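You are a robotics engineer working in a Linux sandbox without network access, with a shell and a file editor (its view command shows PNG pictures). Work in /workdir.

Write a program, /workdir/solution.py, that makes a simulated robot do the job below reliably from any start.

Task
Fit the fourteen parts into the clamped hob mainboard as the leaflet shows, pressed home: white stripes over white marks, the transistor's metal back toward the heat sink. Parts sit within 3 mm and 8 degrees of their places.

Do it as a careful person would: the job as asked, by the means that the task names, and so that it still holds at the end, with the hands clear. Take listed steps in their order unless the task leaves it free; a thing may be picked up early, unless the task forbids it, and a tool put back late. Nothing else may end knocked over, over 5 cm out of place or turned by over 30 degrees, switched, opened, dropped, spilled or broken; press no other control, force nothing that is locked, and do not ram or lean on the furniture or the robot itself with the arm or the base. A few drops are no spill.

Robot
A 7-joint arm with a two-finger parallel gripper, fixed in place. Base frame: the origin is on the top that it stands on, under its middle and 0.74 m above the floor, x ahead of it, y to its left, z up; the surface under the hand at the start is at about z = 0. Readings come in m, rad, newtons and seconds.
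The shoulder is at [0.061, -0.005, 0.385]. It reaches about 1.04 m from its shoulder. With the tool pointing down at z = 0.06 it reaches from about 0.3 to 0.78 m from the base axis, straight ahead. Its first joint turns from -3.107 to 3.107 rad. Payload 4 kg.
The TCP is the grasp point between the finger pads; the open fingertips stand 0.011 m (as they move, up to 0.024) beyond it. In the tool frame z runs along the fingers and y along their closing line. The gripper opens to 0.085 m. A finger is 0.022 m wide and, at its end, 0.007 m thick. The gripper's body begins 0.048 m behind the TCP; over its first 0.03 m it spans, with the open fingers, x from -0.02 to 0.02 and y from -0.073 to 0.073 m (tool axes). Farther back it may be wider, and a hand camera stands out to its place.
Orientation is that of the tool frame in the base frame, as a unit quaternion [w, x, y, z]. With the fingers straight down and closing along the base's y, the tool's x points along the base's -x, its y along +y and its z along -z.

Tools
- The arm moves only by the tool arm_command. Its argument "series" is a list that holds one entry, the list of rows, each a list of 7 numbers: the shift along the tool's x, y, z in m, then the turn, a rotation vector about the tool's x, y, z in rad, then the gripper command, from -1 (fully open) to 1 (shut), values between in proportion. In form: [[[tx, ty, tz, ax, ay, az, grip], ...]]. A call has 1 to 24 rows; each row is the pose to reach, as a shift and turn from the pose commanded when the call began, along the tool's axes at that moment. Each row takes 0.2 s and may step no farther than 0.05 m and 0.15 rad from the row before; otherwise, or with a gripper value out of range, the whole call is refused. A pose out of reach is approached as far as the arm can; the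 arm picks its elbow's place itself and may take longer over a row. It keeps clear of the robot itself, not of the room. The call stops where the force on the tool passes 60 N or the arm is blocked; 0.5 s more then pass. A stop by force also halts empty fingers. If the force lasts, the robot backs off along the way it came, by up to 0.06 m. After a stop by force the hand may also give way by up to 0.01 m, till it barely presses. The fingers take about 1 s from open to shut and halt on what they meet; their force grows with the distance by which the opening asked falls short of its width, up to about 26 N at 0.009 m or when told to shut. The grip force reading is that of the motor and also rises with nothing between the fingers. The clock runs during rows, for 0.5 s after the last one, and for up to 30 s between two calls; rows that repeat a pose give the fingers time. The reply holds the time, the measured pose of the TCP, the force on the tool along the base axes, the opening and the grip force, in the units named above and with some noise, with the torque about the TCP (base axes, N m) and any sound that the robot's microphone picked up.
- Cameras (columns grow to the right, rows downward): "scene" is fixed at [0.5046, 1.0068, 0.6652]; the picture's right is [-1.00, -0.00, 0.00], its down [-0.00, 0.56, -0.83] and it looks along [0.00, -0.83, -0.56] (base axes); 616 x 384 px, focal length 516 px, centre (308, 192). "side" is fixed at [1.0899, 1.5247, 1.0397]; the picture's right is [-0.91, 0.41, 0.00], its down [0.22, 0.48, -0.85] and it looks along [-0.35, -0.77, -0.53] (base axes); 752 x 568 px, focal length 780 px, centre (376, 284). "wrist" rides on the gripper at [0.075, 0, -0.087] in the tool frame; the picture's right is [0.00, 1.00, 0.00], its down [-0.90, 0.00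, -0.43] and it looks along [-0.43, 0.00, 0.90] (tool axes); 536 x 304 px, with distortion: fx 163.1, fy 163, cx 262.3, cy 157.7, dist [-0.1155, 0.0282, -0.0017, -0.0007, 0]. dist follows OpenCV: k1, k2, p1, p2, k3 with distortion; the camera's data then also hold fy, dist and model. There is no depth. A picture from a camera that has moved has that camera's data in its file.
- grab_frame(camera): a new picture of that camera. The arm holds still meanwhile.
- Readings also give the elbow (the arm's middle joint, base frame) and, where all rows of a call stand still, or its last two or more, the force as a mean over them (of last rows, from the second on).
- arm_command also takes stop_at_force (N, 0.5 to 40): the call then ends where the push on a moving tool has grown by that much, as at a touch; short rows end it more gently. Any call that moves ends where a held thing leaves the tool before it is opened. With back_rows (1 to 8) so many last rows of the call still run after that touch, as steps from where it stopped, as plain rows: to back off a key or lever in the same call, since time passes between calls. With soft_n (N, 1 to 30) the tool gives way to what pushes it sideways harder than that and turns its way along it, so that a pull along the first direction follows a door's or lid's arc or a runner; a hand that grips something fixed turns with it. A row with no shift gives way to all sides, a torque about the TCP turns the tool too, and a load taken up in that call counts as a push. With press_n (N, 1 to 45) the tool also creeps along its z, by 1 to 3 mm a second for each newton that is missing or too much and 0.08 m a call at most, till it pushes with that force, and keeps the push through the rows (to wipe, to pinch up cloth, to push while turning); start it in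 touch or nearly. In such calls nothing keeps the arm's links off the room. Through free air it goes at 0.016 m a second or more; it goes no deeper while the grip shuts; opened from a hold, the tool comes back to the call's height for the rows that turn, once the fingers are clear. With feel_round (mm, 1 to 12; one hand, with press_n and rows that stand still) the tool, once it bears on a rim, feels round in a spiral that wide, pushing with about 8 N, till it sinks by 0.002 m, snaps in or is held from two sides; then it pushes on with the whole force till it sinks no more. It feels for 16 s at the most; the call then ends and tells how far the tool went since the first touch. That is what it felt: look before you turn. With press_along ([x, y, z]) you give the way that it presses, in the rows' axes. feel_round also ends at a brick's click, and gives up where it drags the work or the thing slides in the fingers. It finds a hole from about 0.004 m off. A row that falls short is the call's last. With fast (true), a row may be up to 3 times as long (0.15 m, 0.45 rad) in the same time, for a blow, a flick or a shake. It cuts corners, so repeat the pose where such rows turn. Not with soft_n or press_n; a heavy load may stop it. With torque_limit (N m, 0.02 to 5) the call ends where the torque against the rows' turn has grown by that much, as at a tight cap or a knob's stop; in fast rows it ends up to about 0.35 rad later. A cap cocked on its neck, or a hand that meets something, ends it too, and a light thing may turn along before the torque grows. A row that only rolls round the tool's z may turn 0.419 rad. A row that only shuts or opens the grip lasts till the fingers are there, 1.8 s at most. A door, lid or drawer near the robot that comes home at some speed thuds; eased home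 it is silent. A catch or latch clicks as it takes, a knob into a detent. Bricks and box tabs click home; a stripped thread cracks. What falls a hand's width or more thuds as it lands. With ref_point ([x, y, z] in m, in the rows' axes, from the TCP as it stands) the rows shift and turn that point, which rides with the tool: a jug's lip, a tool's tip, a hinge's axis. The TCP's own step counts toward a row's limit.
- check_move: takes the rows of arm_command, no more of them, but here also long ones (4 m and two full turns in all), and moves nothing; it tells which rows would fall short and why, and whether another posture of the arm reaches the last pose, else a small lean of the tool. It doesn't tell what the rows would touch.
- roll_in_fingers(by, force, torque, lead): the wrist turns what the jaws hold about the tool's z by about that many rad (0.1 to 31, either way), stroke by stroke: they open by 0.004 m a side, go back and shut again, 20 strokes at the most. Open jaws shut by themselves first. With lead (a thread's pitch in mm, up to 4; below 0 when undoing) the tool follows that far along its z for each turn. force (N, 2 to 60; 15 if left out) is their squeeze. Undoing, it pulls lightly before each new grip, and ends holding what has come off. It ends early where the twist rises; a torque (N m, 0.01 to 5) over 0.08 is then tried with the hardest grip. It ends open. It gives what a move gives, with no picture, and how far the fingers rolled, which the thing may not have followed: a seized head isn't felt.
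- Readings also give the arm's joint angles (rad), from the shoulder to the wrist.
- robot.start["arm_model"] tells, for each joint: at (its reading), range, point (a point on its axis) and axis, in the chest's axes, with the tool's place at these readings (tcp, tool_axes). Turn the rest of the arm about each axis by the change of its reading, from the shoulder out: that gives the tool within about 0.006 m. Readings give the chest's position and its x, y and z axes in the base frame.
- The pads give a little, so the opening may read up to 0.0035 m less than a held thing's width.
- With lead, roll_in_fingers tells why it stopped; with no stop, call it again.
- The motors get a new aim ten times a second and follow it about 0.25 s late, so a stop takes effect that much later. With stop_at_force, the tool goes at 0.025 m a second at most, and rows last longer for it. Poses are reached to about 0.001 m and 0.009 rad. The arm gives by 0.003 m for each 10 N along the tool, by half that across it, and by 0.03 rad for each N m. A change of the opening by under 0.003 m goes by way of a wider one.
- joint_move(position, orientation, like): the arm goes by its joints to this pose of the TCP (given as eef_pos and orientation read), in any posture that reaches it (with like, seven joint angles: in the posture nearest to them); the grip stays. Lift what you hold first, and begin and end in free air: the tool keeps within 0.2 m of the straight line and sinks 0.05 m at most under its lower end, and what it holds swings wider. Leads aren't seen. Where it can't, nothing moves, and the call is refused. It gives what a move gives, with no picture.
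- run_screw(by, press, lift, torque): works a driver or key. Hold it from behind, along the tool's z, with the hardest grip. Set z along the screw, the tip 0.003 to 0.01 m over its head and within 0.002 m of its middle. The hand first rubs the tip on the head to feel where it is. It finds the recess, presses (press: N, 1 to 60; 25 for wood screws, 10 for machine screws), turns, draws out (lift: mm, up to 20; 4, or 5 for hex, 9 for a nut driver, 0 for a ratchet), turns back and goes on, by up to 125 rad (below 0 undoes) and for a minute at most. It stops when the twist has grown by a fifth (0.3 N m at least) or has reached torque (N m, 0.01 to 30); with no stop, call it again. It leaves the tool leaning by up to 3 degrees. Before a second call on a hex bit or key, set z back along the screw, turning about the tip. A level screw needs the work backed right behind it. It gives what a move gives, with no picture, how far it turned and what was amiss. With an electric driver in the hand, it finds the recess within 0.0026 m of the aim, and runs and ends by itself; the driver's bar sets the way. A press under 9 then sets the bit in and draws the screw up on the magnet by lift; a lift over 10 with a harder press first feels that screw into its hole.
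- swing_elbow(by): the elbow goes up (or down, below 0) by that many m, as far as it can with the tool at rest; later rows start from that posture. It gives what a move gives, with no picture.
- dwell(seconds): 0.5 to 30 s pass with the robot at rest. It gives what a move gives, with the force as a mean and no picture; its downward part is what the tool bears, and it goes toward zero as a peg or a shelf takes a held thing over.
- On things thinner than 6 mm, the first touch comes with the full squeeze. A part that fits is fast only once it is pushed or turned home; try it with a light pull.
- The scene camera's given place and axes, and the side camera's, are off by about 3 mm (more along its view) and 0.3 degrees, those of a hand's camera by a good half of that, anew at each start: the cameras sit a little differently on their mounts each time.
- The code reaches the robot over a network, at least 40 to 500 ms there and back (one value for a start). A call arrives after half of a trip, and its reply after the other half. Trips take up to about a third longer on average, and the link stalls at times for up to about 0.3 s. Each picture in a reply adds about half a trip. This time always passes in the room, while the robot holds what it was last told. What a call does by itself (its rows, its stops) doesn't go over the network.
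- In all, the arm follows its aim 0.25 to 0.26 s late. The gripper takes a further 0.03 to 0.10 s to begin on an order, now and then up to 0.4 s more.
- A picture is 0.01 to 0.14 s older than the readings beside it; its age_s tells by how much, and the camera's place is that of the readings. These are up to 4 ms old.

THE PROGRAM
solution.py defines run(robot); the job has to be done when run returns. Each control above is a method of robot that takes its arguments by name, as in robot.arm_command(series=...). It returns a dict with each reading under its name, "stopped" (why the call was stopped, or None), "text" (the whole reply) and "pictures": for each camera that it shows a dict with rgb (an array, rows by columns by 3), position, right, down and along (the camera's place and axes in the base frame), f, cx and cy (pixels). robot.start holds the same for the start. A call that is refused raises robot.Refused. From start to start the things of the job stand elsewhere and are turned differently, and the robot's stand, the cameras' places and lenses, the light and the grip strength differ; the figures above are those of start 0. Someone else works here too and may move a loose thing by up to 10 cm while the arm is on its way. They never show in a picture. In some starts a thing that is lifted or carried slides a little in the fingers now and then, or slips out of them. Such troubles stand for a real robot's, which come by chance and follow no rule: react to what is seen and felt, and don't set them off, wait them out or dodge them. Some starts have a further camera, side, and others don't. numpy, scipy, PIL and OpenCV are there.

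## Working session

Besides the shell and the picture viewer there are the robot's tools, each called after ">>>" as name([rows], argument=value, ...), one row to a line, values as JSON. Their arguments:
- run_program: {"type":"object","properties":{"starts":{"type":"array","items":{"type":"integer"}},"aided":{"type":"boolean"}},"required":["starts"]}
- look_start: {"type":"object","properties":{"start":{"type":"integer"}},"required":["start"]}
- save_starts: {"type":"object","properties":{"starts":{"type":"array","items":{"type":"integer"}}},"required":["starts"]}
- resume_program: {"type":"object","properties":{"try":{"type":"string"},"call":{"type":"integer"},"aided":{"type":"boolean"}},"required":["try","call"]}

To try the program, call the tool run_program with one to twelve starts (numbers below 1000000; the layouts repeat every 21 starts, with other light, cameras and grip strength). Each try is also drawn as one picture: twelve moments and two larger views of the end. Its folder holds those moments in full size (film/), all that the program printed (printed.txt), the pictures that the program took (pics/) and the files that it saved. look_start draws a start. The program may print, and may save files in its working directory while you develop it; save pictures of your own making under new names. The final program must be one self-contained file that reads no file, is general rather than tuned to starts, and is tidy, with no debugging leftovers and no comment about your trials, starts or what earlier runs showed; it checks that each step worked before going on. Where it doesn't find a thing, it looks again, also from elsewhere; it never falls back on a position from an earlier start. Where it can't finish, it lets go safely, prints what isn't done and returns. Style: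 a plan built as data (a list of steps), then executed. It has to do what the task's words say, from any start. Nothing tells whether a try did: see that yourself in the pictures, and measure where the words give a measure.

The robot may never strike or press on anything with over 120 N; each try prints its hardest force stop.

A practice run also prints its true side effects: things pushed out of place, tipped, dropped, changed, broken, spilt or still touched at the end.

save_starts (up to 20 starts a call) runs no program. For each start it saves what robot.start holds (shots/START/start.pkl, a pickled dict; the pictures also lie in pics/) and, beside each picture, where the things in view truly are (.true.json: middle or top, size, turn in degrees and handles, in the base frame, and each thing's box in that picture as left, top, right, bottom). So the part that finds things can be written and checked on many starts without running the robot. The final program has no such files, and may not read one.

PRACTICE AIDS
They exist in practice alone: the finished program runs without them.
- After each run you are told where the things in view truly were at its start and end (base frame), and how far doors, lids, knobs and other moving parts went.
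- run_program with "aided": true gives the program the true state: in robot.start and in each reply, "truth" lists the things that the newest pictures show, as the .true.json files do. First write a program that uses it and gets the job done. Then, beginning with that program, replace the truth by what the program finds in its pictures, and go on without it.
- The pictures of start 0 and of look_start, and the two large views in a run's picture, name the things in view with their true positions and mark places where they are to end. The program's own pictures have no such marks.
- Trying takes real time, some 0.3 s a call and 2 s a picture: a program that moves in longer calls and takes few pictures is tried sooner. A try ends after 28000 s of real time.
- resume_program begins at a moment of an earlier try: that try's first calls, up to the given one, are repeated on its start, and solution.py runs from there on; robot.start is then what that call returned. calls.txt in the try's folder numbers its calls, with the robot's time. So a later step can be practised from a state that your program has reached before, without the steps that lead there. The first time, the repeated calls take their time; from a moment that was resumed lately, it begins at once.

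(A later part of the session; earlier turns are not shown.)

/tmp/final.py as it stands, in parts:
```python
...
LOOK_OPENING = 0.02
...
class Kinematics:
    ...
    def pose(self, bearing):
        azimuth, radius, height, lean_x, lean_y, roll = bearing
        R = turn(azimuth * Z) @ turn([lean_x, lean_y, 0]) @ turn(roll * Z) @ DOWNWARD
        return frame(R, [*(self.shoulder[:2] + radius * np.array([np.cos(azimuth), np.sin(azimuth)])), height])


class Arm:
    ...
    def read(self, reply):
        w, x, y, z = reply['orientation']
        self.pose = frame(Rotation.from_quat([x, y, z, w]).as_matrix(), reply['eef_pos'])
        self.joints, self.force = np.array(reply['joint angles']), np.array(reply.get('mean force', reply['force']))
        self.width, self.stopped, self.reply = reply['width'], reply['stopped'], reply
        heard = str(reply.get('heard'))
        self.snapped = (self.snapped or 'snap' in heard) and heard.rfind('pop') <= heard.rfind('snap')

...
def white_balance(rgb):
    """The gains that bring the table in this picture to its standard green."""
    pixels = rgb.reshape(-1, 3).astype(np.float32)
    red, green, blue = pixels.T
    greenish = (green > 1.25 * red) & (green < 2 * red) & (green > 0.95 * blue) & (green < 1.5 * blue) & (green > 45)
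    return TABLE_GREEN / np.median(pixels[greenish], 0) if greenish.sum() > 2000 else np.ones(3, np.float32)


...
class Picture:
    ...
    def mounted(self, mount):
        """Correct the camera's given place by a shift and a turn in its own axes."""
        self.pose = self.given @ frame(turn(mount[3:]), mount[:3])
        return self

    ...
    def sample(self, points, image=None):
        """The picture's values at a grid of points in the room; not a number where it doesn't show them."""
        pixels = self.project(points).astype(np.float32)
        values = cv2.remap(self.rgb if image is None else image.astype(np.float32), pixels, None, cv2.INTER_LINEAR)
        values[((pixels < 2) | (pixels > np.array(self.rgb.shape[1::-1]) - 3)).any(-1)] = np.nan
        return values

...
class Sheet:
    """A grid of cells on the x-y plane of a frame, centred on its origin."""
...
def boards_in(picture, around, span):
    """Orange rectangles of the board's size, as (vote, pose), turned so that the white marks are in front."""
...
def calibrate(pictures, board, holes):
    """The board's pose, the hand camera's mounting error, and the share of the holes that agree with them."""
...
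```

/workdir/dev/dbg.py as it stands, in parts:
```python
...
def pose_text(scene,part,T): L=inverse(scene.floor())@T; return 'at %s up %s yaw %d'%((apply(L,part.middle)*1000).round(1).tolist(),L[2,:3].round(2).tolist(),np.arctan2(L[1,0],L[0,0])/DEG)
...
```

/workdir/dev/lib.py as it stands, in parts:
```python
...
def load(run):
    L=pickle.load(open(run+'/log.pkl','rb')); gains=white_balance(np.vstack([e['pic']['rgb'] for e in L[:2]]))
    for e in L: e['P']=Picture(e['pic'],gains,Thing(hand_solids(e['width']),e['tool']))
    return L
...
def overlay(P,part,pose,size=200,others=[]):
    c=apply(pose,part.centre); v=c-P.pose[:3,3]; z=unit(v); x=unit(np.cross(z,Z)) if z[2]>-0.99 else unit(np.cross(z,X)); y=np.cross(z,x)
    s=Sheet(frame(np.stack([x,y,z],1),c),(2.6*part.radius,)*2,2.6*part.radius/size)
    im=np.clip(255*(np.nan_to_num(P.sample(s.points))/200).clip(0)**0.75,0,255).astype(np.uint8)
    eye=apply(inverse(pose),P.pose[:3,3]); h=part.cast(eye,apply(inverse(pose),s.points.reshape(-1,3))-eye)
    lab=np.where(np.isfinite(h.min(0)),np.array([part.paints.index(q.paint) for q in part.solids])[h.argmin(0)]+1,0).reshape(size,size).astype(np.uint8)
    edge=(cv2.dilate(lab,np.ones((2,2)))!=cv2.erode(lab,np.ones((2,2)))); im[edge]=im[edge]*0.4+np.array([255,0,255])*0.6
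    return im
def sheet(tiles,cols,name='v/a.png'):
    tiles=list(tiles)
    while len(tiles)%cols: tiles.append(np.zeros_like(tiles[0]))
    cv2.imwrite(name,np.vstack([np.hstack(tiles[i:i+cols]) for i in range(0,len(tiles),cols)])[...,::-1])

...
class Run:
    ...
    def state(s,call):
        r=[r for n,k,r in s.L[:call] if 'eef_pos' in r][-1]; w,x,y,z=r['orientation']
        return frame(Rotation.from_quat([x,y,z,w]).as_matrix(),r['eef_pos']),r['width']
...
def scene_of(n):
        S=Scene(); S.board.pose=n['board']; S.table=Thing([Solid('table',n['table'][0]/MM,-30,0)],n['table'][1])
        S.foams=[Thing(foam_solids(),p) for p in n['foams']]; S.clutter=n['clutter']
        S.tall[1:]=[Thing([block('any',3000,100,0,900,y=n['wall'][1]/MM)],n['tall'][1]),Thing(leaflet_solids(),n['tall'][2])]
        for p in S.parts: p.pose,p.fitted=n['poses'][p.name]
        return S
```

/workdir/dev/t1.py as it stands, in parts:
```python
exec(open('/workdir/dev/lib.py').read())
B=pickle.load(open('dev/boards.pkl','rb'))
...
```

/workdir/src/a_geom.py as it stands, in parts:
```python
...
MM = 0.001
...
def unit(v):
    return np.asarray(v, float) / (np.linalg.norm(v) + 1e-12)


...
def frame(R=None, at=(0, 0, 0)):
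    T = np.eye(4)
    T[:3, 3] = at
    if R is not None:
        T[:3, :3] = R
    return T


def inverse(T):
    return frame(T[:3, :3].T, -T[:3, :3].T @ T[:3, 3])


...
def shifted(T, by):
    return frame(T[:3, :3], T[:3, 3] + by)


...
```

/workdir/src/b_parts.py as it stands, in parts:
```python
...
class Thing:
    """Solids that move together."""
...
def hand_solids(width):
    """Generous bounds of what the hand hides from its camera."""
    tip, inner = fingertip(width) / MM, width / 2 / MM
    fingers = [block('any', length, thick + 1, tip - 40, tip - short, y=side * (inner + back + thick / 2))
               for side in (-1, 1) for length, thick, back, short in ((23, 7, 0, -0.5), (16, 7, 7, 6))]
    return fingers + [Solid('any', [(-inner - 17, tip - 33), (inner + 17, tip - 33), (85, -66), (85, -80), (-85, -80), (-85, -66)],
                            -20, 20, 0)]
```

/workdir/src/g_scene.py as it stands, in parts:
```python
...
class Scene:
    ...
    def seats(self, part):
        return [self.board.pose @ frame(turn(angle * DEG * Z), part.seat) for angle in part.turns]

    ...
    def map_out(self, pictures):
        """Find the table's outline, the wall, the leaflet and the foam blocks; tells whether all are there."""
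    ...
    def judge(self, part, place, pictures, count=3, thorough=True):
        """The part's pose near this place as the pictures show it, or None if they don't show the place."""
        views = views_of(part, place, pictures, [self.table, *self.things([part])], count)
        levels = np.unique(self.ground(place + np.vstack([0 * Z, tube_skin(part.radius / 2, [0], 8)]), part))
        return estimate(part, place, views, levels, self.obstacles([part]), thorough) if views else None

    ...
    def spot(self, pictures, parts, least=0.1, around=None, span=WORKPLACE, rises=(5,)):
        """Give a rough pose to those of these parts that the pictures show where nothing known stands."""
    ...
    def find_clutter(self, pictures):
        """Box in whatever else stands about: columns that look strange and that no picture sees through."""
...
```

>>> run_program(starts=[126,127,128,129,130,131,132,133,134,135,136])

```text
start 126: the program ran to its end; ended at 2235 s after 1073 calls; force stops 0; side effects: none; picture: runs/029_start126/film.png
truly, at the start (base frame, m): heat sink middle [0.75, 0.443, 0.019], turned -2.0 degrees; power transistor middle [0.759, 0.297, 0.022], turned -135.0 degrees; rectifier module middle [0.315, -0.071, 0.021], turned -117.0 degrees; ring choke middle [0.38, 0.096, 0.008], turned 129.0 degrees; black film capacitor middle [0.691, 0.064, 0.009], turned -149.0 degrees; control card middle [0.35, -0.112, 0.025], turned -117.0 degrees; grey film capacitor middle [0.552, 0.288, 0.01], turned 153.0 degrees; small transformer middle [0.611, -0.029, 0.014], turned -173.0 degrees; ceramic fuse middle [0.352, -0.276, 0.003], turned 44.0 degrees; yellow film capacitor middle [0.75, 0.113, 0.007], turned 43.0 degrees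; white relay middle [0.461, -0.117, 0.008], turned -28.0 degrees; blue can capacitor middle [0.654, -0.007, 0.007], turned 160.0 degrees; purple can capacitor middle [0.642, 0.364, 0.006], turned 105.0 degrees; buzzer middle [0.525, -0.108, 0.01], turned 159.0 degrees; pink parts block middle [0.313, -0.076, 0.012], turned -117.0 degrees; leaflet middle [0.728, -0.115, 0.133], turned -134.0 degrees
truly, at the end (base frame, m): heat sink middle [0.608, 0.079, 0.033], turned 45.0 degrees; power transistor middle [0.613, 0.111, 0.028], turned -135.0 degrees; rectifier module middle [0.58, 0.078, 0.027], turned -135.0 degrees; ring choke middle [0.551, 0.023, 0.035], turned 45.0 degrees; black film capacitor middle [0.512, -0.017, 0.031], turned -135.0 degrees; control card middle [0.576, 0.115, 0.031], turned -135.0 degrees; grey film capacitor middle [0.525, 0.055, 0.032], turned 45.0 degrees; small transformer middle [0.484, 0.014, 0.028], turned 45.0 degrees; ceramic fuse middle [0.568, 0.158, 0.027], turned 45.0 degrees; yellow film capacitor middle [0.533, 0.123, 0.028], turned 45.0 degrees; white relay middle [0.506, 0.096, 0.026], turned 45.0 degrees; blue can capacitor middle [0.484, 0.074, 0.03], turned -135.0 degrees; purple can capacitor middle [0.464, 0.054, 0.027], turned -135.0 degrees; buzzer middle [0.443, 0.033, 0.024], turned -135.0 degrees; pink parts block middle [0.312, -0.077, 0.012], turned -117.0 degrees; pink parts block middle [0.715, 0.253, 0.007], turned -135.0 degrees
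buzzer: the fingers met something; trying again
buzzer: it did not snap home; trying again
buzzer: it did not snap home; trying again
buzzer: the pins do not find their holes; trying again
buzzer: the pins do not find their holes; trying again
All fourteen parts are fitted.

start 127: the program ran to its end; ended at 1544 s after 689 calls; force stops 0; side effects: none; picture: runs/029_start127/film.png
truly, at the start (base frame, m): heat sink middle [0.689, -0.277, 0.019], turned -113.0 degrees; power transistor middle [0.597, -0.327, 0.022], turned 180.0 degrees; rectifier module middle [0.046, -0.223, 0.021], turned 179.0 degrees; ring choke middle [0.423, -0.259, 0.016], turned 90.0 degrees; black film capacitor middle [0.015, -0.319, 0.009], turned -71.0 degrees; control card middle [0.025, -0.273, 0.025], turned 179.0 degrees; grey film capacitor middle [0.558, -0.474, 0.01], turned 89.0 degrees; small transformer middle [0.328, -0.451, 0.014], turned 31.0 degrees; ceramic fuse middle [0.302, -0.344, 0.023], turned -111.0 degrees; yellow film capacitor middle [0.557, -0.198, 0.007], turned -16.0 degrees; white relay middle [0.075, -0.399, 0.008], turned -172.0 degrees; blue can capacitor middle [0.119, -0.386, 0.007], turned 24.0 degrees; purple can capacitor middle [0.359, -0.121, 0.006], turned -161.0 degrees; buzzer middle [0.14, -0.321, 0.01], turned 143.0 degrees; pink parts block middle [0.535, -0.327, 0.007], turned 180.0 degrees
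truly, at the end (base frame, m): heat sink middle [0.336, -0.374, 0.033], turned 0.0 degrees; power transistor middle [0.362, -0.355, 0.028], turned -180.0 degrees; rectifier module middle [0.316, -0.355, 0.027], turned 180.0 degrees; ring choke middle [0.256, -0.374, 0.035], turned 0.0 degrees; black film capacitor middle [0.2, -0.374, 0.031], turned 180.0 degrees; control card middle [0.338, -0.326, 0.031], turned -180.0 degrees; grey film capacitor middle [0.26, -0.332, 0.033], turned 180.0 degrees; small transformer middle [0.202, -0.332, 0.029], turned 180.0 degrees; ceramic fuse middle [0.362, -0.29, 0.027], turned 0.0 degrees; yellow film capacitor middle [0.314, -0.29, 0.028], turned -180.0 degrees; white relay middle [0.276, -0.29, 0.025], turned -180.0 degrees; blue can capacitor middle [0.244, -0.29, 0.03], turned 180.0 degrees; purple can capacitor middle [0.216, -0.29, 0.027], turned -180.0 degrees; buzzer middle [0.187, -0.29, 0.024], turned -180.0 degrees; pink parts block middle [0.04, -0.223, 0.012], turned 179.0 degrees; pink parts block middle [0.535, -0.327, 0.007], turned 180.0 degrees
All fourteen parts are fitted.

start 128: the program ran to its end; ended at 1704 s after 725 calls; force stops 0; side effects: none; picture: runs/029_start128/film.png
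truly, at the start (base frame, m): heat sink middle [0.495, -0.086, 0.019], turned 102.0 degrees; power transistor middle [0.447, -0.277, 0.022], turned 180.0 degrees; rectifier module middle [-0.133, -0.235, 0.021], turned -164.0 degrees; ring choke middle [0.498, -0.417, 0.008], turned 132.0 degrees; black film capacitor middle [0.016, -0.418, 0.009], turned -46.0 degrees; control card middle [-0.139, -0.288, 0.025], turned -164.0 degrees; grey film capacitor middle [0.251, -0.156, 0.01], turned 10.0 degrees; small transformer middle [0.213, -0.398, 0.014], turned 175.0 degrees; ceramic fuse middle [0.097, -0.377, 0.003], turned 19.0 degrees; yellow film capacitor middle [0.541, -0.26, 0.007], turned 91.0 degrees; white relay middle [-0.041, -0.21, 0.02], turned -170.0 degrees; blue can capacitor middle [0.147, -0.11, 0.007], turned -176.0 degrees; purple can capacitor middle [0.332, -0.427, 0.006], turned -170.0 degrees; buzzer middle [-0.083, -0.384, 0.01], turned 137.0 degrees; pink parts block middle [0.385, -0.277, 0.007], turned 180.0 degrees; leaflet middle [0.097, -0.548, 0.133], turned -180.0 degrees
truly, at the end (base frame, m): heat sink middle [0.186, -0.324, 0.033], turned 180.0 degrees; power transistor middle [0.212, -0.305, 0.029], turned 180.0 degrees; rectifier module middle [0.166, -0.305, 0.027], turned 180.0 degrees; ring choke middle [0.106, -0.324, 0.035], turned 180.0 degrees; black film capacitor middle [0.05, -0.324, 0.031], turned 180.0 degrees; control card middle [0.188, -0.276, 0.031], turned 180.0 degrees; grey film capacitor middle [0.11, -0.282, 0.033], turned 180.0 degrees; small transformer middle [0.052, -0.282, 0.028], turned 180.0 degrees; ceramic fuse middle [0.214, -0.24, 0.027], turned 180.0 degrees; yellow film capacitor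 middle [0.164, -0.24, 0.028], turned 180.0 degrees; white relay middle [0.126, -0.24, 0.025], turned 180.0 degrees; blue can capacitor middle [0.094, -0.24, 0.03], turned 180.0 degrees; purple can capacitor middle [0.066, -0.24, 0.027], turned -180.0 degrees; buzzer middle [0.037, -0.24, 0.024], turned 180.0 degrees; leaflet middle [0.097, -0.548, 0.133], turned -180.0 degrees; pink parts block middle [0.384, -0.277, 0.007], turned 180.0 degrees
grey capacitor: it is not where it seemed to be; trying again
All fourteen parts are fitted.

start 129: the program ran to its end; ended at 1681 s after 707 calls; force stops 0; side effects: none; picture: runs/029_start129/film.png
truly, at the start (base frame, m): heat sink middle [0.476, 0.311, 0.019], turned 158.0 degrees; power transistor middle [0.759, 0.297, 0.022], turned -135.0 degrees; rectifier module middle [0.3, -0.027, 0.021], turned -120.0 degrees; ring choke middle [0.443, 0.193, 0.008], turned 85.0 degrees; black film capacitor middle [0.408, -0.339, 0.009], turned 121.0 degrees; control card middle [0.333, -0.069, 0.025], turned -120.0 degrees; grey film capacitor middle [0.736, 0.136, 0.01], turned 27.0 degrees; small transformer middle [0.559, 0.267, 0.014], turned 22.0 degrees; ceramic fuse middle [0.56, 0.057, 0.023], turned -57.0 degrees; yellow film capacitor middle [0.636, 0.37, 0.007], turned 91.0 degrees; white relay middle [0.356, -0.236, 0.008], turned -111.0 degrees; blue can capacitor middle [0.492, -0.124, 0.007], turned -49.0 degrees; purple can capacitor middle [0.514, 0.227, 0.006], turned -56.0 degrees; buzzer middle [0.469, -0.064, 0.008], turned 38.0 degrees; pink parts block middle [0.716, 0.253, 0.007], turned -135.0 degrees; pink parts block middle [0.298, -0.031, 0.012], turned -120.0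 degrees
truly, at the end (base frame, m): heat sink middle [0.608, 0.079, 0.033], turned -135.0 degrees; power transistor middle [0.613, 0.111, 0.028], turned -135.0 degrees; rectifier module middle [0.581, 0.079, 0.027], turned -135.0 degrees; ring choke middle [0.552, 0.023, 0.035], turned 45.0 degrees; black film capacitor middle [0.512, -0.017, 0.031], turned -135.0 degrees; control card middle [0.575, 0.115, 0.031], turned -135.0 degrees; grey film capacitor middle [0.525, 0.055, 0.032], turned -135.0 degrees; small transformer middle [0.484, 0.014, 0.028], turned 45.0 degrees; ceramic fuse middle [0.568, 0.158, 0.027], turned -135.0 degrees; yellow film capacitor middle [0.533, 0.123, 0.028], turned 45.0 degrees; white relay middle [0.506, 0.097, 0.026], turned -135.0 degrees; blue can capacitor middle [0.483, 0.073, 0.03], turned -135.0 degrees; purple can capacitor middle [0.464, 0.054, 0.028], turned -135.0 degrees; buzzer middle [0.443, 0.033, 0.024], turned -135.0 degrees; pink parts block middle [0.297, -0.032, 0.012], turned -120.0 degrees; pink parts block middle [0.715, 0.253, 0.007], turned -135.0 degrees
transformer: it is not where it seemed to be; trying again
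All fourteen parts are fitted.

start 130: the program ran to its end; ended at 1575 s after 713 calls; force stops 0; side effects: none; picture: runs/029_start130/film.png
truly, at the start (base frame, m): heat sink middle [0.462, -0.403, 0.019], turned 10.0 degrees; power transistor middle [0.525, -0.275, 0.022], turned -176.0 degrees; rectifier module middle [0.001, -0.231, 0.021], turned 177.0 degrees; ring choke middle [0.286, -0.101, 0.008], turned -146.0 degrees; black film capacitor middle [0.331, -0.393, 0.009], turned 42.0 degrees; control card middle [-0.021, -0.28, 0.025], turned 177.0 degrees; grey film capacitor middle [0.423, -0.073, 0.01], turned 46.0 degrees; small transformer middle [0.354, -0.067, 0.014], turned 100.0 degrees; ceramic fuse middle [0.089, -0.358, 0.003], turned 78.0 degrees; yellow film capacitor middle [0.173, -0.381, 0.007], turned -46.0 degrees; white relay middle [0.07, -0.331, 0.008], turned 5.0 degrees; blue can capacitor middle [-0.135, -0.336, 0.007], turned -120.0 degrees; purple can capacitor middle [0.598, -0.375, 0.006], turned 143.0 degrees; buzzer middle [-0.185, -0.179, 0.01], turned 144.0 degrees; leaflet middle [0.23, -0.538, 0.133], turned 180.0 degrees; pink parts block middle [-0.004, -0.23, 0.012], turned 177.0 degrees
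truly, at the end (base frame, m): heat sink middle [0.286, -0.324, 0.033], turned 180.0 degrees; power transistor middle [0.312, -0.305, 0.028], turned 180.0 degrees; rectifier module middle [0.266, -0.305, 0.027], turned 180.0 degrees; ring choke middle [0.206, -0.324, 0.036], turned 180.0 degrees; black film capacitor middle [0.15, -0.324, 0.032], turned 0.0 degrees; control card middle [0.288, -0.276, 0.031], turned 180.0 degrees; grey film capacitor middle [0.21, -0.282, 0.032], turned 180.0 degrees; small transformer middle [0.152, -0.282, 0.028], turned 0.0 degrees; ceramic fuse middle [0.311, -0.24, 0.027], turned 180.0 degrees; yellow film capacitor middle [0.264, -0.24, 0.028], turned 180.0 degrees; white relay middle [0.226, -0.24, 0.026], turned 180.0 degrees; blue can capacitor middle [0.194, -0.24, 0.03], turned 180.0 degrees; purple can capacitor middle [0.166, -0.24, 0.027], turned 180.0 degrees; buzzer middle [0.137, -0.24, 0.024], turned 180.0 degrees; pink parts block middle [-0.004, -0.23, 0.012], turned 177.0 degrees; pink parts block middle [0.463, -0.28, 0.007], turned -176.0 degrees
All fourteen parts are fitted.

start 131: the simulator could not run this start; take another

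start 132: the program ran to its end; ended at 1638 s after 674 calls; force stops 0; side effects: none; picture: runs/029_start132/film.png
truly, at the start (base frame, m): heat sink middle [0.501, -0.447, 0.019], turned 15.0 degrees; power transistor middle [0.556, -0.332, 0.022], turned 179.0 degrees; rectifier module middle [-0.049, -0.239, 0.021], turned -164.0 degrees; ring choke middle [0.359, -0.245, 0.022], turned 23.0 degrees; black film capacitor middle [-0.037, -0.508, 0.009], turned 83.0 degrees; control card middle [-0.054, -0.293, 0.025], turned -164.0 degrees; grey film capacitor middle [0.325, -0.157, 0.01], turned -161.0 degrees; small transformer middle [0.489, -0.069, 0.014], turned 108.0 degrees; ceramic fuse middle [-0.061, -0.418, 0.003], turned -36.0 degrees; yellow film capacitor middle [0.418, -0.447, 0.007], turned 52.0 degrees; white relay middle [0.18, -0.456, 0.008], turned -97.0 degrees; blue can capacitor middle [-0.22, -0.313, 0.007], turned 151.0 degrees; purple can capacitor middle [0.433, -0.161, 0.006], turned 82.0 degrees; buzzer middle [0.024, -0.434, 0.01], turned -14.0 degrees; leaflet middle [0.23, -0.588, 0.133], turned 180.0 degrees; pink parts block middle [-0.054, -0.24, 0.012], turned -164.0 degrees
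truly, at the end (base frame, m): heat sink middle [0.286, -0.374, 0.033], turned 180.0 degrees; power transistor middle [0.312, -0.355, 0.028], turned 180.0 degrees; rectifier module middle [0.266, -0.355, 0.027], turned 180.0 degrees; ring choke middle [0.206, -0.374, 0.035], turned 0.0 degrees; black film capacitor middle [0.15, -0.374, 0.031], turned 0.0 degrees; control card middle [0.288, -0.326, 0.031], turned 180.0 degrees; grey film capacitor middle [0.21, -0.332, 0.032], turned 0.0 degrees; small transformer middle [0.152, -0.332, 0.028], turned 0.0 degrees; ceramic fuse middle [0.313, -0.29, 0.027], turned 180.0 degrees; yellow film capacitor middle [0.263, -0.29, 0.028], turned 180.0 degrees; white relay middle [0.226, -0.29, 0.025], turned 180.0 degrees; blue can capacitor middle [0.194, -0.29, 0.03], turned 180.0 degrees; purple can capacitor middle [0.166, -0.29, 0.027], turned 180.0 degrees; buzzer middle [0.137, -0.29, 0.024], turned 0.0 degrees; pink parts block middle [-0.054, -0.24, 0.012], turned -164.0 degrees; leaflet middle [0.23, -0.588, 0.133], turned 180.0 degrees
All fourteen parts are fitted.

start 133: the program ran to its end; ended at 5913 s after 2028 calls; force stops 0; side effects: none; picture: runs/029_start133/film.png
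truly, at the start (base frame, m): heat sink middle [0.46, -0.337, 0.014], turned -175.0 degrees; power transistor middle [0.497, -0.227, 0.022], turned 180.0 degrees; rectifier module middle [-0.049, -0.208, 0.021], turned 178.0 degrees; ring choke middle [0.51, -0.448, 0.008], turned -163.0 degrees; black film capacitor middle [-0.23, -0.315, 0.009], turned 84.0 degrees; control card middle [-0.071, -0.257, 0.025], turned 178.0 degrees; grey film capacitor middle [0.25, -0.132, 0.01], turned 98.0 degrees; small transformer middle [0.328, -0.266, 0.015], turned 80.0 degrees; ceramic fuse middle [-0.157, -0.32, 0.003], turned -128.0 degrees; yellow film capacitor middle [0.297, -0.043, 0.007], turned 121.0 degrees; white relay middle [0.093, -0.369, 0.008], turned 126.0 degrees; blue can capacitor middle [-0.088, -0.466, 0.007], turned 115.0 degrees; purple can capacitor middle [0.31, -0.346, 0.006], turned -16.0 degrees; buzzer middle [-0.026, -0.317, 0.01], turned -37.0 degrees; pink parts block middle [0.435, -0.227, 0.007], turned 180.0 degrees; leaflet middle [0.191, -0.497, 0.133], turned -180.0 degrees
truly, at the end (base frame, m): heat sink middle [0.236, -0.274, 0.033], turned 0.0 degrees; power transistor middle [0.262, -0.255, 0.028], turned -180.0 degrees; rectifier module middle [0.216, -0.255, 0.027], turned 180.0 degrees; ring choke middle [0.156, -0.274, 0.035], turned 180.0 degrees; black film capacitor middle [0.1, -0.274, 0.031], turned 180.0 degrees; control card middle [0.238, -0.226, 0.031], turned 180.0 degrees; grey film capacitor middle [0.16, -0.232, 0.032], turned 0.0 degrees; small transformer middle [0.102, -0.232, 0.028], turned 180.0 degrees; ceramic fuse middle [0.262, -0.19, 0.027], turned 0.0 degrees; yellow film capacitor middle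 [0.214, -0.19, 0.028], turned 180.0 degrees; white relay middle [0.176, -0.19, 0.025], turned 0.0 degrees; blue can capacitor middle [0.144, -0.19, 0.03], turned -180.0 degrees; purple can capacitor middle [0.116, -0.19, 0.029], turned -180.0 degrees; buzzer middle [0.082, -0.174, 0.028], turned 4.0 degrees; leaflet middle [0.191, -0.497, 0.133], turned -180.0 degrees; pink parts block middle [-0.054, -0.208, 0.012], turned 178.0 degrees
buzzer: it did not snap home; trying again
buzzer: it is not where it seemed to be; trying again
buzzer: it is not where it seemed to be; trying again
buzzer: it is not to be seen; trying again
buzzer: it is not where it seemed to be; trying again
buzzer: it is not to be seen; trying again
buzzer: it is not to be seen; trying again
buzzer: it is not where it seemed to be; trying again
buzzer: the fingers met something; trying again
buzzer: the fingers met something; trying again
buzzer: the arm finds no way there; trying again
buzzer: it is not where it seemed to be; trying again
buzzer: it is not where it seemed to be; trying again
buzzer: the fingers met something; trying again
buzzer: the fingers met something; trying again
buzzer: the fingers find no hold on it; trying again
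buzzer: it is not where it seemed to be; trying again
buzzer: the fingers find no hold on it; trying again
Not done: the buzzer is not fitted
buzzer: the fingers find no hold on it; trying again
buzzer: the fingers find no hold on it; trying again
buzzer: the fingers find no hold on it; trying again
buzzer: the fingers find no hold on it; trying again
buzzer: it is not where it seemed to be; trying again
buzzer: the fingers find no hold on it; trying again
buzzer: the fingers find no hold on it; trying again
buzzer: the fingers find no hold on it; trying again
buzzer: the fingers met something; trying again
buzzer: the fingers met something; trying again
buzzer: the arm finds no way there; trying again
buzzer: it is not where it seemed to be; trying again
buzzer: it is not where it seemed to be; trying again
buzzer: the fingers find no hold on it; trying again
buzzer: the fingers find no hold on it; trying again
buzzer: the fingers find no hold on it; trying again
buzzer: it is not where it seemed to be; trying again
buzzer: the fingers find no hold on it; trying again
buzzer: the fingers find no hold on it; trying again
buzzer: the fingers find no hold on it; trying again
Not done: the buzzer is not fitted
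Not fitted: buzzer

start 134: the program ran to its end; ended at 1562 s after 719 calls; force stops 0; side effects: none; picture: runs/029_start134/film.png
truly, at the start (base frame, m): heat sink middle [0.6, 0.414, 0.019], turned -48.0 degrees; power transistor middle [0.722, 0.29, 0.022], turned -135.0 degrees; rectifier module middle [0.26, -0.06, 0.021], turned -133.0 degrees; ring choke middle [0.373, 0.295, 0.008], turned 91.0 degrees; black film capacitor middle [0.368, 0.191, 0.009], turned -81.0 degrees; control card middle [0.283, -0.109, 0.025], turned -133.0 degrees; grey film capacitor middle [0.873, 0.301, 0.01], turned 102.0 degrees; small transformer middle [0.819, 0.274, 0.01], turned 122.0 degrees; ceramic fuse middle [0.305, -0.283, 0.003], turned -84.0 degrees; yellow film capacitor middle [0.358, 0.132, 0.007], turned 78.0 degrees; white relay middle [0.367, -0.18, 0.008], turned -18.0 degrees; blue can capacitor middle [0.557, 0.025, 0.007], turned 81.0 degrees; purple can capacitor middle [0.494, 0.36, 0.006], turned -138.0 degrees; buzzer middle [0.298, -0.22, 0.01], turned 3.0 degrees; pink parts block middle [0.679, 0.246, 0.007], turned -135.0 degrees
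truly, at the end (base frame, m): heat sink middle [0.538, 0.079, 0.033], turned 45.0 degrees; power transistor middle [0.542, 0.111, 0.028], turned -135.0 degrees; rectifier module middle [0.51, 0.079, 0.027], turned -135.0 degrees; ring choke middle [0.481, 0.023, 0.035], turned 45.0 degrees; black film capacitor middle [0.441, -0.017, 0.031], turned -135.0 degrees; control card middle [0.505, 0.114, 0.031], turned -135.0 degrees; grey film capacitor middle [0.454, 0.055, 0.032], turned -135.0 degrees; small transformer middle [0.413, 0.014, 0.028], turned -135.0 degrees; ceramic fuse middle [0.497, 0.158, 0.027], turned -135.0 degrees; yellow film capacitor middle [0.462, 0.123, 0.028], turned 45.0 degrees; white relay middle [0.436, 0.096, 0.025], turned 45.0 degrees; blue can capacitor middle [0.413, 0.074, 0.03], turned -135.0 degrees; purple can capacitor middle [0.393, 0.054, 0.027], turned -135.0 degrees; buzzer middle [0.373, 0.033, 0.024], turned 45.0 degrees; pink parts block middle [0.256, -0.064, 0.012], turned -132.0 degrees; leaflet middle [0.699, -0.044, 0.133], turned -137.0 degrees
yellow capacitor: it is not where it seemed to be; trying again
All fourteen parts are fitted.

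start 135: the program ran to its end; ended at 1719 s after 754 calls; force stops 0; side effects: none; picture: runs/029_start135/film.png
truly, at the start (base frame, m): heat sink middle [0.813, 0.149, 0.019], turned 121.0 degrees; power transistor middle [0.653, 0.372, 0.022], turned -132.0 degrees; rectifier module middle [0.275, -0.025, 0.021], turned -136.0 degrees; ring choke middle [0.509, 0.059, 0.017], turned -135.0 degrees; black film capacitor middle [0.408, -0.041, 0.009], turned 106.0 degrees; control card middle [0.295, -0.075, 0.025], turned -136.0 degrees; grey film capacitor middle [0.641, 0.177, 0.01], turned 135.0 degrees; small transformer middle [0.739, 0.393, 0.014], turned -153.0 degrees; ceramic fuse middle [0.562, 0.105, 0.003], turned -120.0 degrees; yellow film capacitor middle [0.685, 0.206, 0.007], turned 23.0 degrees; white relay middle [0.327, -0.116, 0.008], turned -38.0 degrees; blue can capacitor middle [0.393, -0.086, 0.007], turned -68.0 degrees; purple can capacitor middle [0.484, 0.37, 0.006], turned 105.0 degrees; buzzer middle [0.368, 0.04, 0.01], turned -157.0 degrees; leaflet middle [0.626, -0.048, 0.133], turned -136.0 degrees; pink parts block middle [0.271, -0.029, 0.012], turned -136.0 degrees
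truly, at the end (base frame, m): heat sink middle [0.537, 0.15, 0.034], turned 45.0 degrees; power transistor middle [0.542, 0.182, 0.028], turned -135.0 degrees; rectifier module middle [0.51, 0.149, 0.027], turned -135.0 degrees; ring choke middle [0.481, 0.094, 0.035], turned -135.0 degrees; black film capacitor middle [0.441, 0.054, 0.031], turned -135.0 degrees; control card middle [0.505, 0.185, 0.031], turned -135.0 degrees; grey film capacitor middle [0.454, 0.126, 0.032], turned -135.0 degrees; small transformer middle [0.413, 0.085, 0.028], turned 45.0 degrees; ceramic fuse middle [0.497, 0.228, 0.027], turned -135.0 degrees; yellow film capacitor middle [0.463, 0.194, 0.028], turned 45.0 degrees; white relay middle [0.436, 0.167, 0.025], turned -135.0 degrees; blue can capacitor middle [0.413, 0.145, 0.03], turned -135.0 degrees; purple can capacitor middle [0.393, 0.124, 0.027], turned -135.0 degrees; buzzer middle [0.373, 0.104, 0.024], turned 45.0 degrees; pink parts block middle [0.271, -0.029, 0.012], turned -136.0 degrees; pink parts block middle [0.611, 0.326, 0.007], turned -132.0 degrees
All fourteen parts are fitted.

start 136: the program ran to its end; ended at 1649 s after 688 calls; force stops 0; side effects: none; picture: runs/029_start136/film.png
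truly, at the start (base frame, m): heat sink middle [0.648, 0.248, 0.023], turned -5.0 degrees; power transistor middle [0.794, 0.301, 0.022], turned -119.0 degrees; rectifier module middle [0.289, -0.072, 0.021], turned -144.0 degrees; ring choke middle [0.438, 0.268, 0.008], turned -66.0 degrees; black film capacitor middle [0.532, -0.07, 0.014], turned 62.0 degrees; control card middle [0.303, -0.124, 0.025], turned -144.0 degrees; grey film capacitor middle [0.648, 0.024, 0.014], turned 127.0 degrees; small transformer middle [0.434, 0.153, 0.014], turned 33.0 degrees; ceramic fuse middle [0.369, -0.276, 0.003], turned -137.0 degrees; yellow film capacitor middle [0.628, -0.005, 0.007], turned -138.0 degrees; white relay middle [0.6, -0.234, 0.008], turned 116.0 degrees; blue can capacitor middle [0.457, -0.121, 0.007], turned 176.0 degrees; purple can capacitor middle [0.576, 0.395, 0.006], turned 88.0 degrees; buzzer middle [0.468, -0.149, 0.01], turned 128.0 degrees; pink parts block middle [0.285, -0.075, 0.012], turned -144.0 degrees
truly, at the end (base frame, m): heat sink middle [0.608, 0.079, 0.033], turned -135.0 degrees; power transistor middle [0.613, 0.111, 0.028], turned -135.0 degrees; rectifier module middle [0.581, 0.079, 0.027], turned -135.0 degrees; ring choke middle [0.552, 0.023, 0.035], turned 45.0 degrees; black film capacitor middle [0.512, -0.017, 0.031], turned 45.0 degrees; control card middle [0.576, 0.115, 0.031], turned -135.0 degrees; grey film capacitor middle [0.525, 0.055, 0.032], turned 45.0 degrees; small transformer middle [0.484, 0.014, 0.028], turned -135.0 degrees; ceramic fuse middle [0.568, 0.158, 0.027], turned 45.0 degrees; yellow film capacitor middle [0.533, 0.123, 0.028], turned 45.0 degrees; white relay middle [0.506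, 0.096, 0.025], turned 45.0 degrees; blue can capacitor middle [0.484, 0.074, 0.031], turned -135.0 degrees; purple can capacitor middle [0.464, 0.054, 0.028], turned -135.0 degrees; buzzer middle [0.443, 0.033, 0.024], turned -135.0 degrees; pink parts block middle [0.285, -0.074, 0.012], turned -144.0 degrees; leaflet middle [0.776, -0.063, 0.133], turned -134.0 degrees
All fourteen parts are fitted.
```

View /workdir/runs/029_start133/film.png

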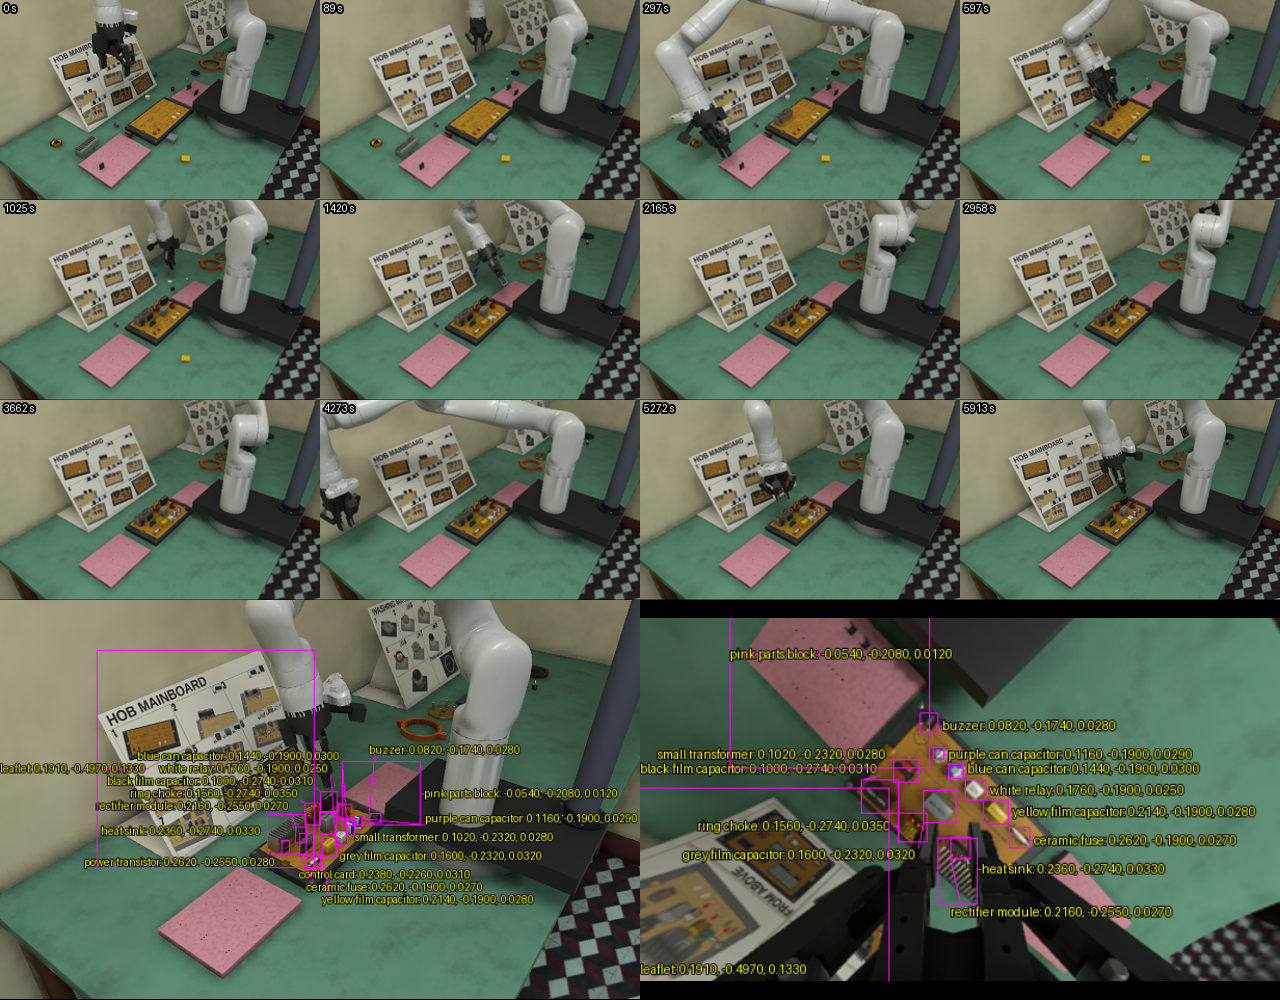

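```bash
cd /workdir; cp solution.py old/final_029.py; ls runs/029_start133 runs/029_start133/film; ls runs/029_start133/pics | wc -l; ls runs/029_start133/pics | sort -n | sed -n '1,12p'; cat runs/029_start133/pics/$(ls runs/029_start133/pics | sort -n | grep json | sed -n 20p) | tr -d ' \n'; echo; sed -n '600,606p' runs/029_start133/calls.txt; df -h /workdir | tail -1
```

```text
runs/029_start133:
calls.txt
film
film.png
pics
printed.txt
solution.py

runs/029_start133/film:
00_0s.png
01_89s.png
02_297s.png
03_597s.png
04_1025s.png
05_1420s.png
06_2165s.png
07_2958s.png
08_3662s.png
09_4273s.png
10_5272s.png
11_5913s.png
934
000_scene.json
000_scene.png
000_side.json
000_side.png
000_wrist.json
000_wrist.png
004_wrist.json
004_wrist.png
007_wrist.json
007_wrist.png
009_wrist.json
009_wrist.png
{"position":[0.0387,-0.3113,0.22],"right":[1.0,-0.0011,-0.0023],"down":[-0.0,-0.9026,0.4304],"along":[-0.0026,-0.4304,-0.9026],"f":163.1,"cx":262.3,"cy":157.7,"fy":163.0,"dist":[-0.1155,0.0282,-0.0017,-0.0007,0],"model":"radial","age_s":0.07}
600 1460.0 s arm_command
601 1460.2 s grab_frame
602 1465.5 s arm_command
603 1470.6 s arm_command
604 1473.9 s arm_command
605 1474.8 s arm_command
606 1474.9 s grab_frame
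/dev/vda        252G  3.7G   78G   5% /
```

```bash
cd /workdir && cat > /tmp/pl.py <<'E'
import sys,glob,json
run=sys.argv[1]
fs=sorted(glob.glob(f'/workdir/runs/{run}/pics/*_wrist.json'),key=lambda f:int(f.split('/')[-1].split('_')[0]))
out=[]
for f in fs:
    n=int(f.split('/')[-1].split('_')[0])
    if int(sys.argv[2])<=n<=int(sys.argv[3]): out.append('%d:%s'%(n,','.join('%d'%round(x*1000) for x in json.load(open(f))['position'])))
print(' '.join(out))
E
python3 /tmp/pl.py 029_start133 540 800; echo; python3 /tmp/pl.py 029_start126 560 1000
```

```text
556:-26,-315,136 558:-18,-230,146 561:-10,-355,78 564:-104,-308,77 569:51,-322,76 573:-146,-376,54 588:-135,-396,134 592:-58,-395,72 596:-214,-395,71 598:-109,-399,162 635:87,-235,185 638:88,-267,95 642:-119,-171,190 649:191,-172,196 655:81,-233,230 657:146,-272,261 662:-40,-174,261 665:49,-224,161 669:-151,-172,170 672:157,-242,108 674:82,-232,231 677:40,-257,218 679:179,-161,216 681:600,-282,420 683:178,-231,420 689:-241,-279,420 692:-400,-227,420 696:222,-162,223 698:135,-300,225 700:268,-113,229 704:528,-111,229 706:529,-432,231 708:269,-350,230 711:-12,-349,232 714:-268,-432,229 716:-290,-190,229 719:-45,-186,172 725:381,-136,133 729:-163,-137,161 733:48,-238,169 737:-76,-246,108 741:146,-234,87 743:82,-233,230 745:-37,-186,261 747:121,-219,231 749:126,-214,230 751:49,-263,216 754:203,-149,261 757:79,-234,229 760:-15,-192,218 762:148,-240,218 764:61,-290,130 767:134,-258,92 772:5,-313,80 778:598,-280,421 781:180,-229,421 787:-244,-283,420 790:-402,-229,421 794:138,-202,230 800:213,-303,226

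568:456,-123,134 571:434,-159,76 575:476,-85,76 580:387,-240,47 615:443,31,133 618:480,-5,74 623:392,86,96 625:333,138,45 675:444,30,156 679:478,-6,73 682:388,86,96 685:496,-25,139 699:433,152,134 702:380,231,87 705:458,116,77 708:355,260,50 771:788,246,402 774:542,66,420 777:276,-264,421 780:128,-340,420 784:581,138,224 786:496,-2,224 790:518,215,229 792:702,399,230 794:895,138,172 797:689,44,230 799:491,-152,230 801:364,-392,230 805:180,-238,301 809:350,-11,231 812:615,280,133 815:268,-89,208 819:438,146,134 821:378,224,87 825:463,115,77 829:420,170,167 878:436,149,134 882:390,210,71 885:484,88,72 888:391,206,137 901:432,152,133 903:426,195,76 906:439,112,76 909:408,287,50 968:644,363,125 970:674,370,101 974:604,356,72 978:718,384,133 995:456,174,131 998:460,216,76
```

```bash
cd /workdir && cat > /tmp/crop.py <<'E'
# crop.py RUN  x,y,z(mm):n,n,n ...   zoomed crops round a place
exec(open('/workdir/dev/lib.py').read())
def pic(run,n):
    f=f'/workdir/runs/{run}/pics/{n:03d}_wrist.png'; d=json.load(open(f[:-3]+'json')); d['rgb']=cv2.imread(f)[...,::-1]; return Picture(d,np.ones(3))
tiles=[]
for a in sys.argv[1:]:
    if ':' not in a: run=a; continue
    c,ns=a.split(':'); c=np.array(eval(c))*MM; span=c[3] if len(c)>3 else 0.06; c=c[:3]
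    for n in map(int,ns.split(',')):
        P=pic(run,n); z=unit(c-P.pose[:3,3]); x=unit(np.cross(z,Z)); y=np.cross(z,x)
        s=Sheet(frame(np.stack([x,y,z],1),c),(span,)*2,span/260)
        im=np.ascontiguousarray(np.clip(255*(np.nan_to_num(P.sample(s.points))/200).clip(0)**0.6,0,255).astype(np.uint8))
        cv2.putText(im,str(n),(3,14),0,0.5,(255,255,0),1); tiles.append(im)
sheet(tiles,6)
E
python3 /tmp/crop.py 029_start133 -26,-317,10,40:556,561,564,569 -135,-396,8,40:588,592,596,598 85,-185,28,70:635,638,642,649,655,665,672,733,737,741
```

```text
(no output)
```

View /workdir/v/a.png

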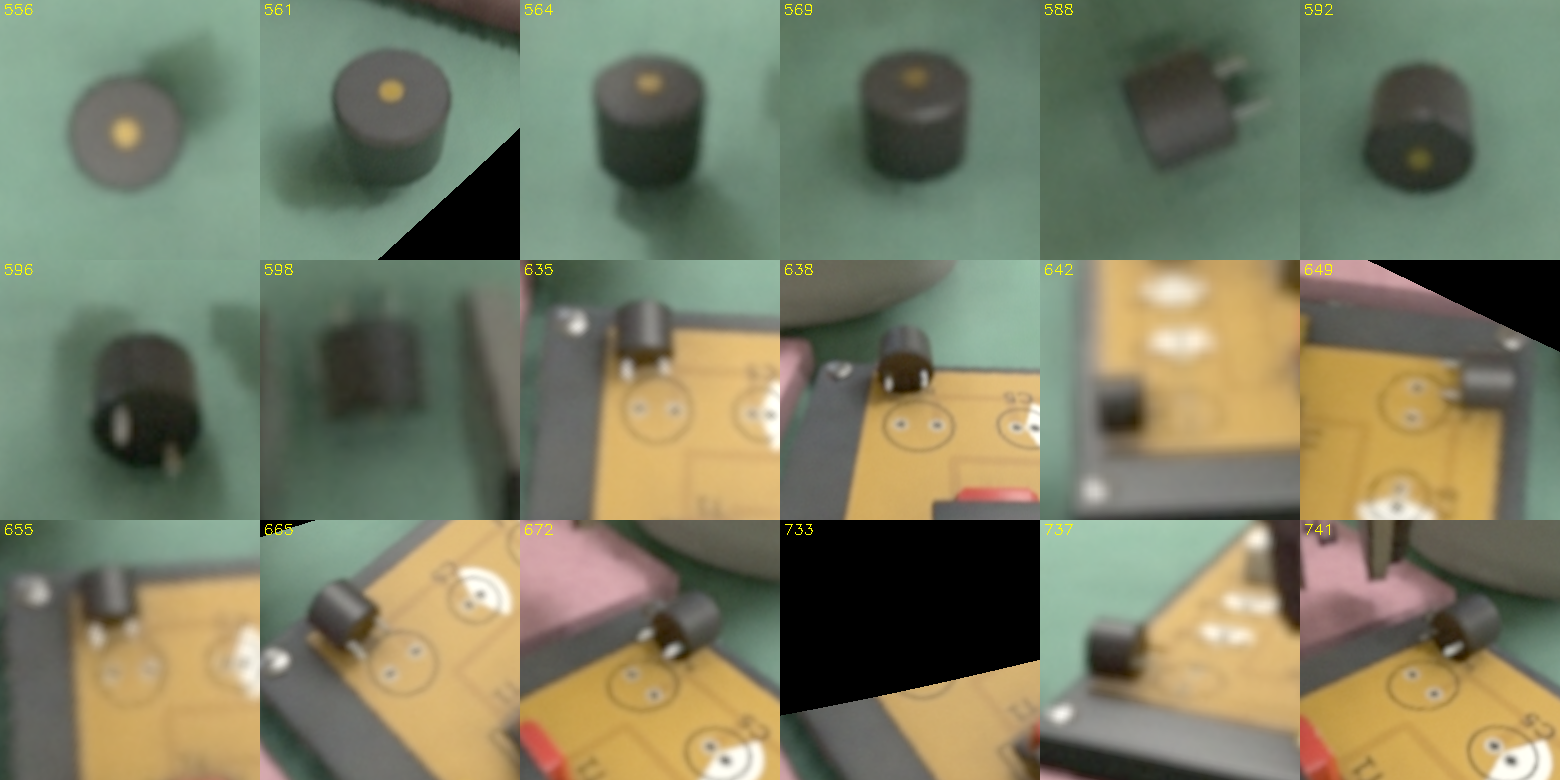

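```bash
cd /workdir && cat > dev/state.py <<'E'
# rebuilds the job's state of an unaided run from its pictures
exec(open('/workdir/dev/lib.py').read())
class Plain:
    def __init__(s,run):
        s.run=run; s.numbers=sorted(int(f.split('/')[-1].split('_')[0]) for f in glob.glob(f'/workdir/runs/{run}/pics/*_wrist.png'))[1:]
        st=pickle.load(open('/workdir/shots/0/start.pkl','rb')); w,x,y,z=st['orientation']
        s.camera=inverse(frame(Rotation.from_quat([x,y,z,w]).as_matrix(),st['eef_pos']))@Picture(st['pictures']['wrist'],np.ones(3)).pose
        s.gains,s.mount=white_balance(s.data(s.numbers[0])['rgb']),np.zeros(6)
        f=f'/tmp/state_{run}.pkl'
        if not os.path.exists(f):
            S=Scene(); P=[s.picture(n) for n in s.numbers[:36]]; k=next(i for i,p in enumerate(P) if p.pose[2,3]<0.33 and i>3)
            p=P[0]; S.board.pose=boards_in(p,p.pose[:3,3],0.9)[0][1]; S.board.pose=boards_in(P[k],S.board.pose[:3,3],0.4)[0][1]
            S.board.pose,s.mount,share=calibrate(P[k:k+8],S.board.pose,np.vstack([p.pins+p.seat for p in S.parts]))
            P=[p.mounted(s.mount) for p in P[:k+18]]; S.tall.append(None); S.map_out(P[1:]); S.spot(P[k:],S.parts); S.find_clutter(P[1:])
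            print(run,k,share,S.board.pose[:3,3],s.mount*1000)
            pickle.dump(dict(gains=s.gains,mount=s.mount,board=S.board.pose,table=(S.table.solids[0].outline,S.table.pose),foams=[f.pose for f in S.foams],tall=[t.pose for t in S.tall],wall=S.tall[1].centre,clutter=list(S.clutter),poses={p.name:(p.pose,False) for p in S.parts}),open(f,'wb'))
        s.state=pickle.load(open(f,'rb')); s.mount=s.state['mount']
    def data(s,n):
        f=f'/workdir/runs/{s.run}/pics/{n:03d}_wrist.png'; d=json.load(open(f[:-3]+'json')); d['rgb']=cv2.imread(f)[...,::-1]; return d
    def picture(s,n):
        p=Picture(s.data(n),s.gains); p.hand=[Thing(hand_solids(LOOK_OPENING),p.given@inverse(s.camera))]; p.call=n; return p.mounted(s.mount)
    def scene(s,upto):
        S=scene_of(s.state)
        for p in S.parts:
            if p.name==upto: return S,p
            p.pose,p.fitted=shifted(S.seats(p)[0],2*MM*Z*(p.shape=='rod')),True
E
cat > /tmp/b1.py <<'E'
exec(open('/workdir/dev/state.py').read())
tiles=[]
for run,items in (('029_start133',[((588,592,596),(-135,-396,8)),((635,638,642),(87,-190,33)),((635,638,642),(82,-174,28)),((665,669,672),(82,-174,28)),((733,737,741),(82,-174,28))]),('029_start126',[])):
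    R=Plain(run)
    for ns,place in items:
        S,part=R.scene('buzzer'); part.handled=True; part.pose=frame(at=np.array(place)*MM-part.middle); pics=[R.picture(n) for n in ns]
        g=S.judge(part,np.array(place)*MM,pics,5)
        print(ns,g and (round(g.fit,2),round(g.match,2),round(g.lead,3),g.leaning,pose_text(S,part,g.pose)))
        tiles+=[overlay(p,part,g.pose) for p in pics]
sheet(tiles,6)
E
python3 /tmp/b1.py; cp v/a.png v/b.png; python3 /tmp/crop.py 029_start126 455,-122,8,40:568,571,575,580 443,33,28,60:615,618,623,625,675,679,682,685 435,150,8,50:699,702,705,708,819,821,825,829,878,882,885,888,901,903,906,909
```

```text
029_start133 4 0.75 [ 0.1797 -0.2314  0.02  ] [ 0.312   0.1538  0.3601 -5.1019  0.3681 -0.6023]
(588, 592, 596) (0.51, 0.57, 0.053, False, 'at [316.0, 167.1, 8.0] up [-0.64, -0.77, 0.0] yaw 88')
(635, 638, 642) (0.16, 0.15, 0.0, False, 'at [97.8, -61.6, 27.9] up [0.06, -1.0, 0.0] yaw 4')
(635, 638, 642) (0.16, 0.22, 0.006, False, 'at [97.6, -61.2, 28.0] up [-0.31, 0.95, 0.0] yaw 4')
(665, 669, 672) (0.19, 0.29, 0.078, False, 'at [97.8, -61.0, 28.0] up [0.02, 1.0, 0.0] yaw 7')
(733, 737, 741) (0.22, 0.27, 0.054, False, 'at [97.9, -61.3, 28.0] up [0.01, 1.0, 0.0] yaw 5')
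029_start126 5 0.859375 [0.5388 0.0686 0.02  ] [-0.246  -0.4366 -4.5652 -6.5358  0.8881  2.966 ]
```

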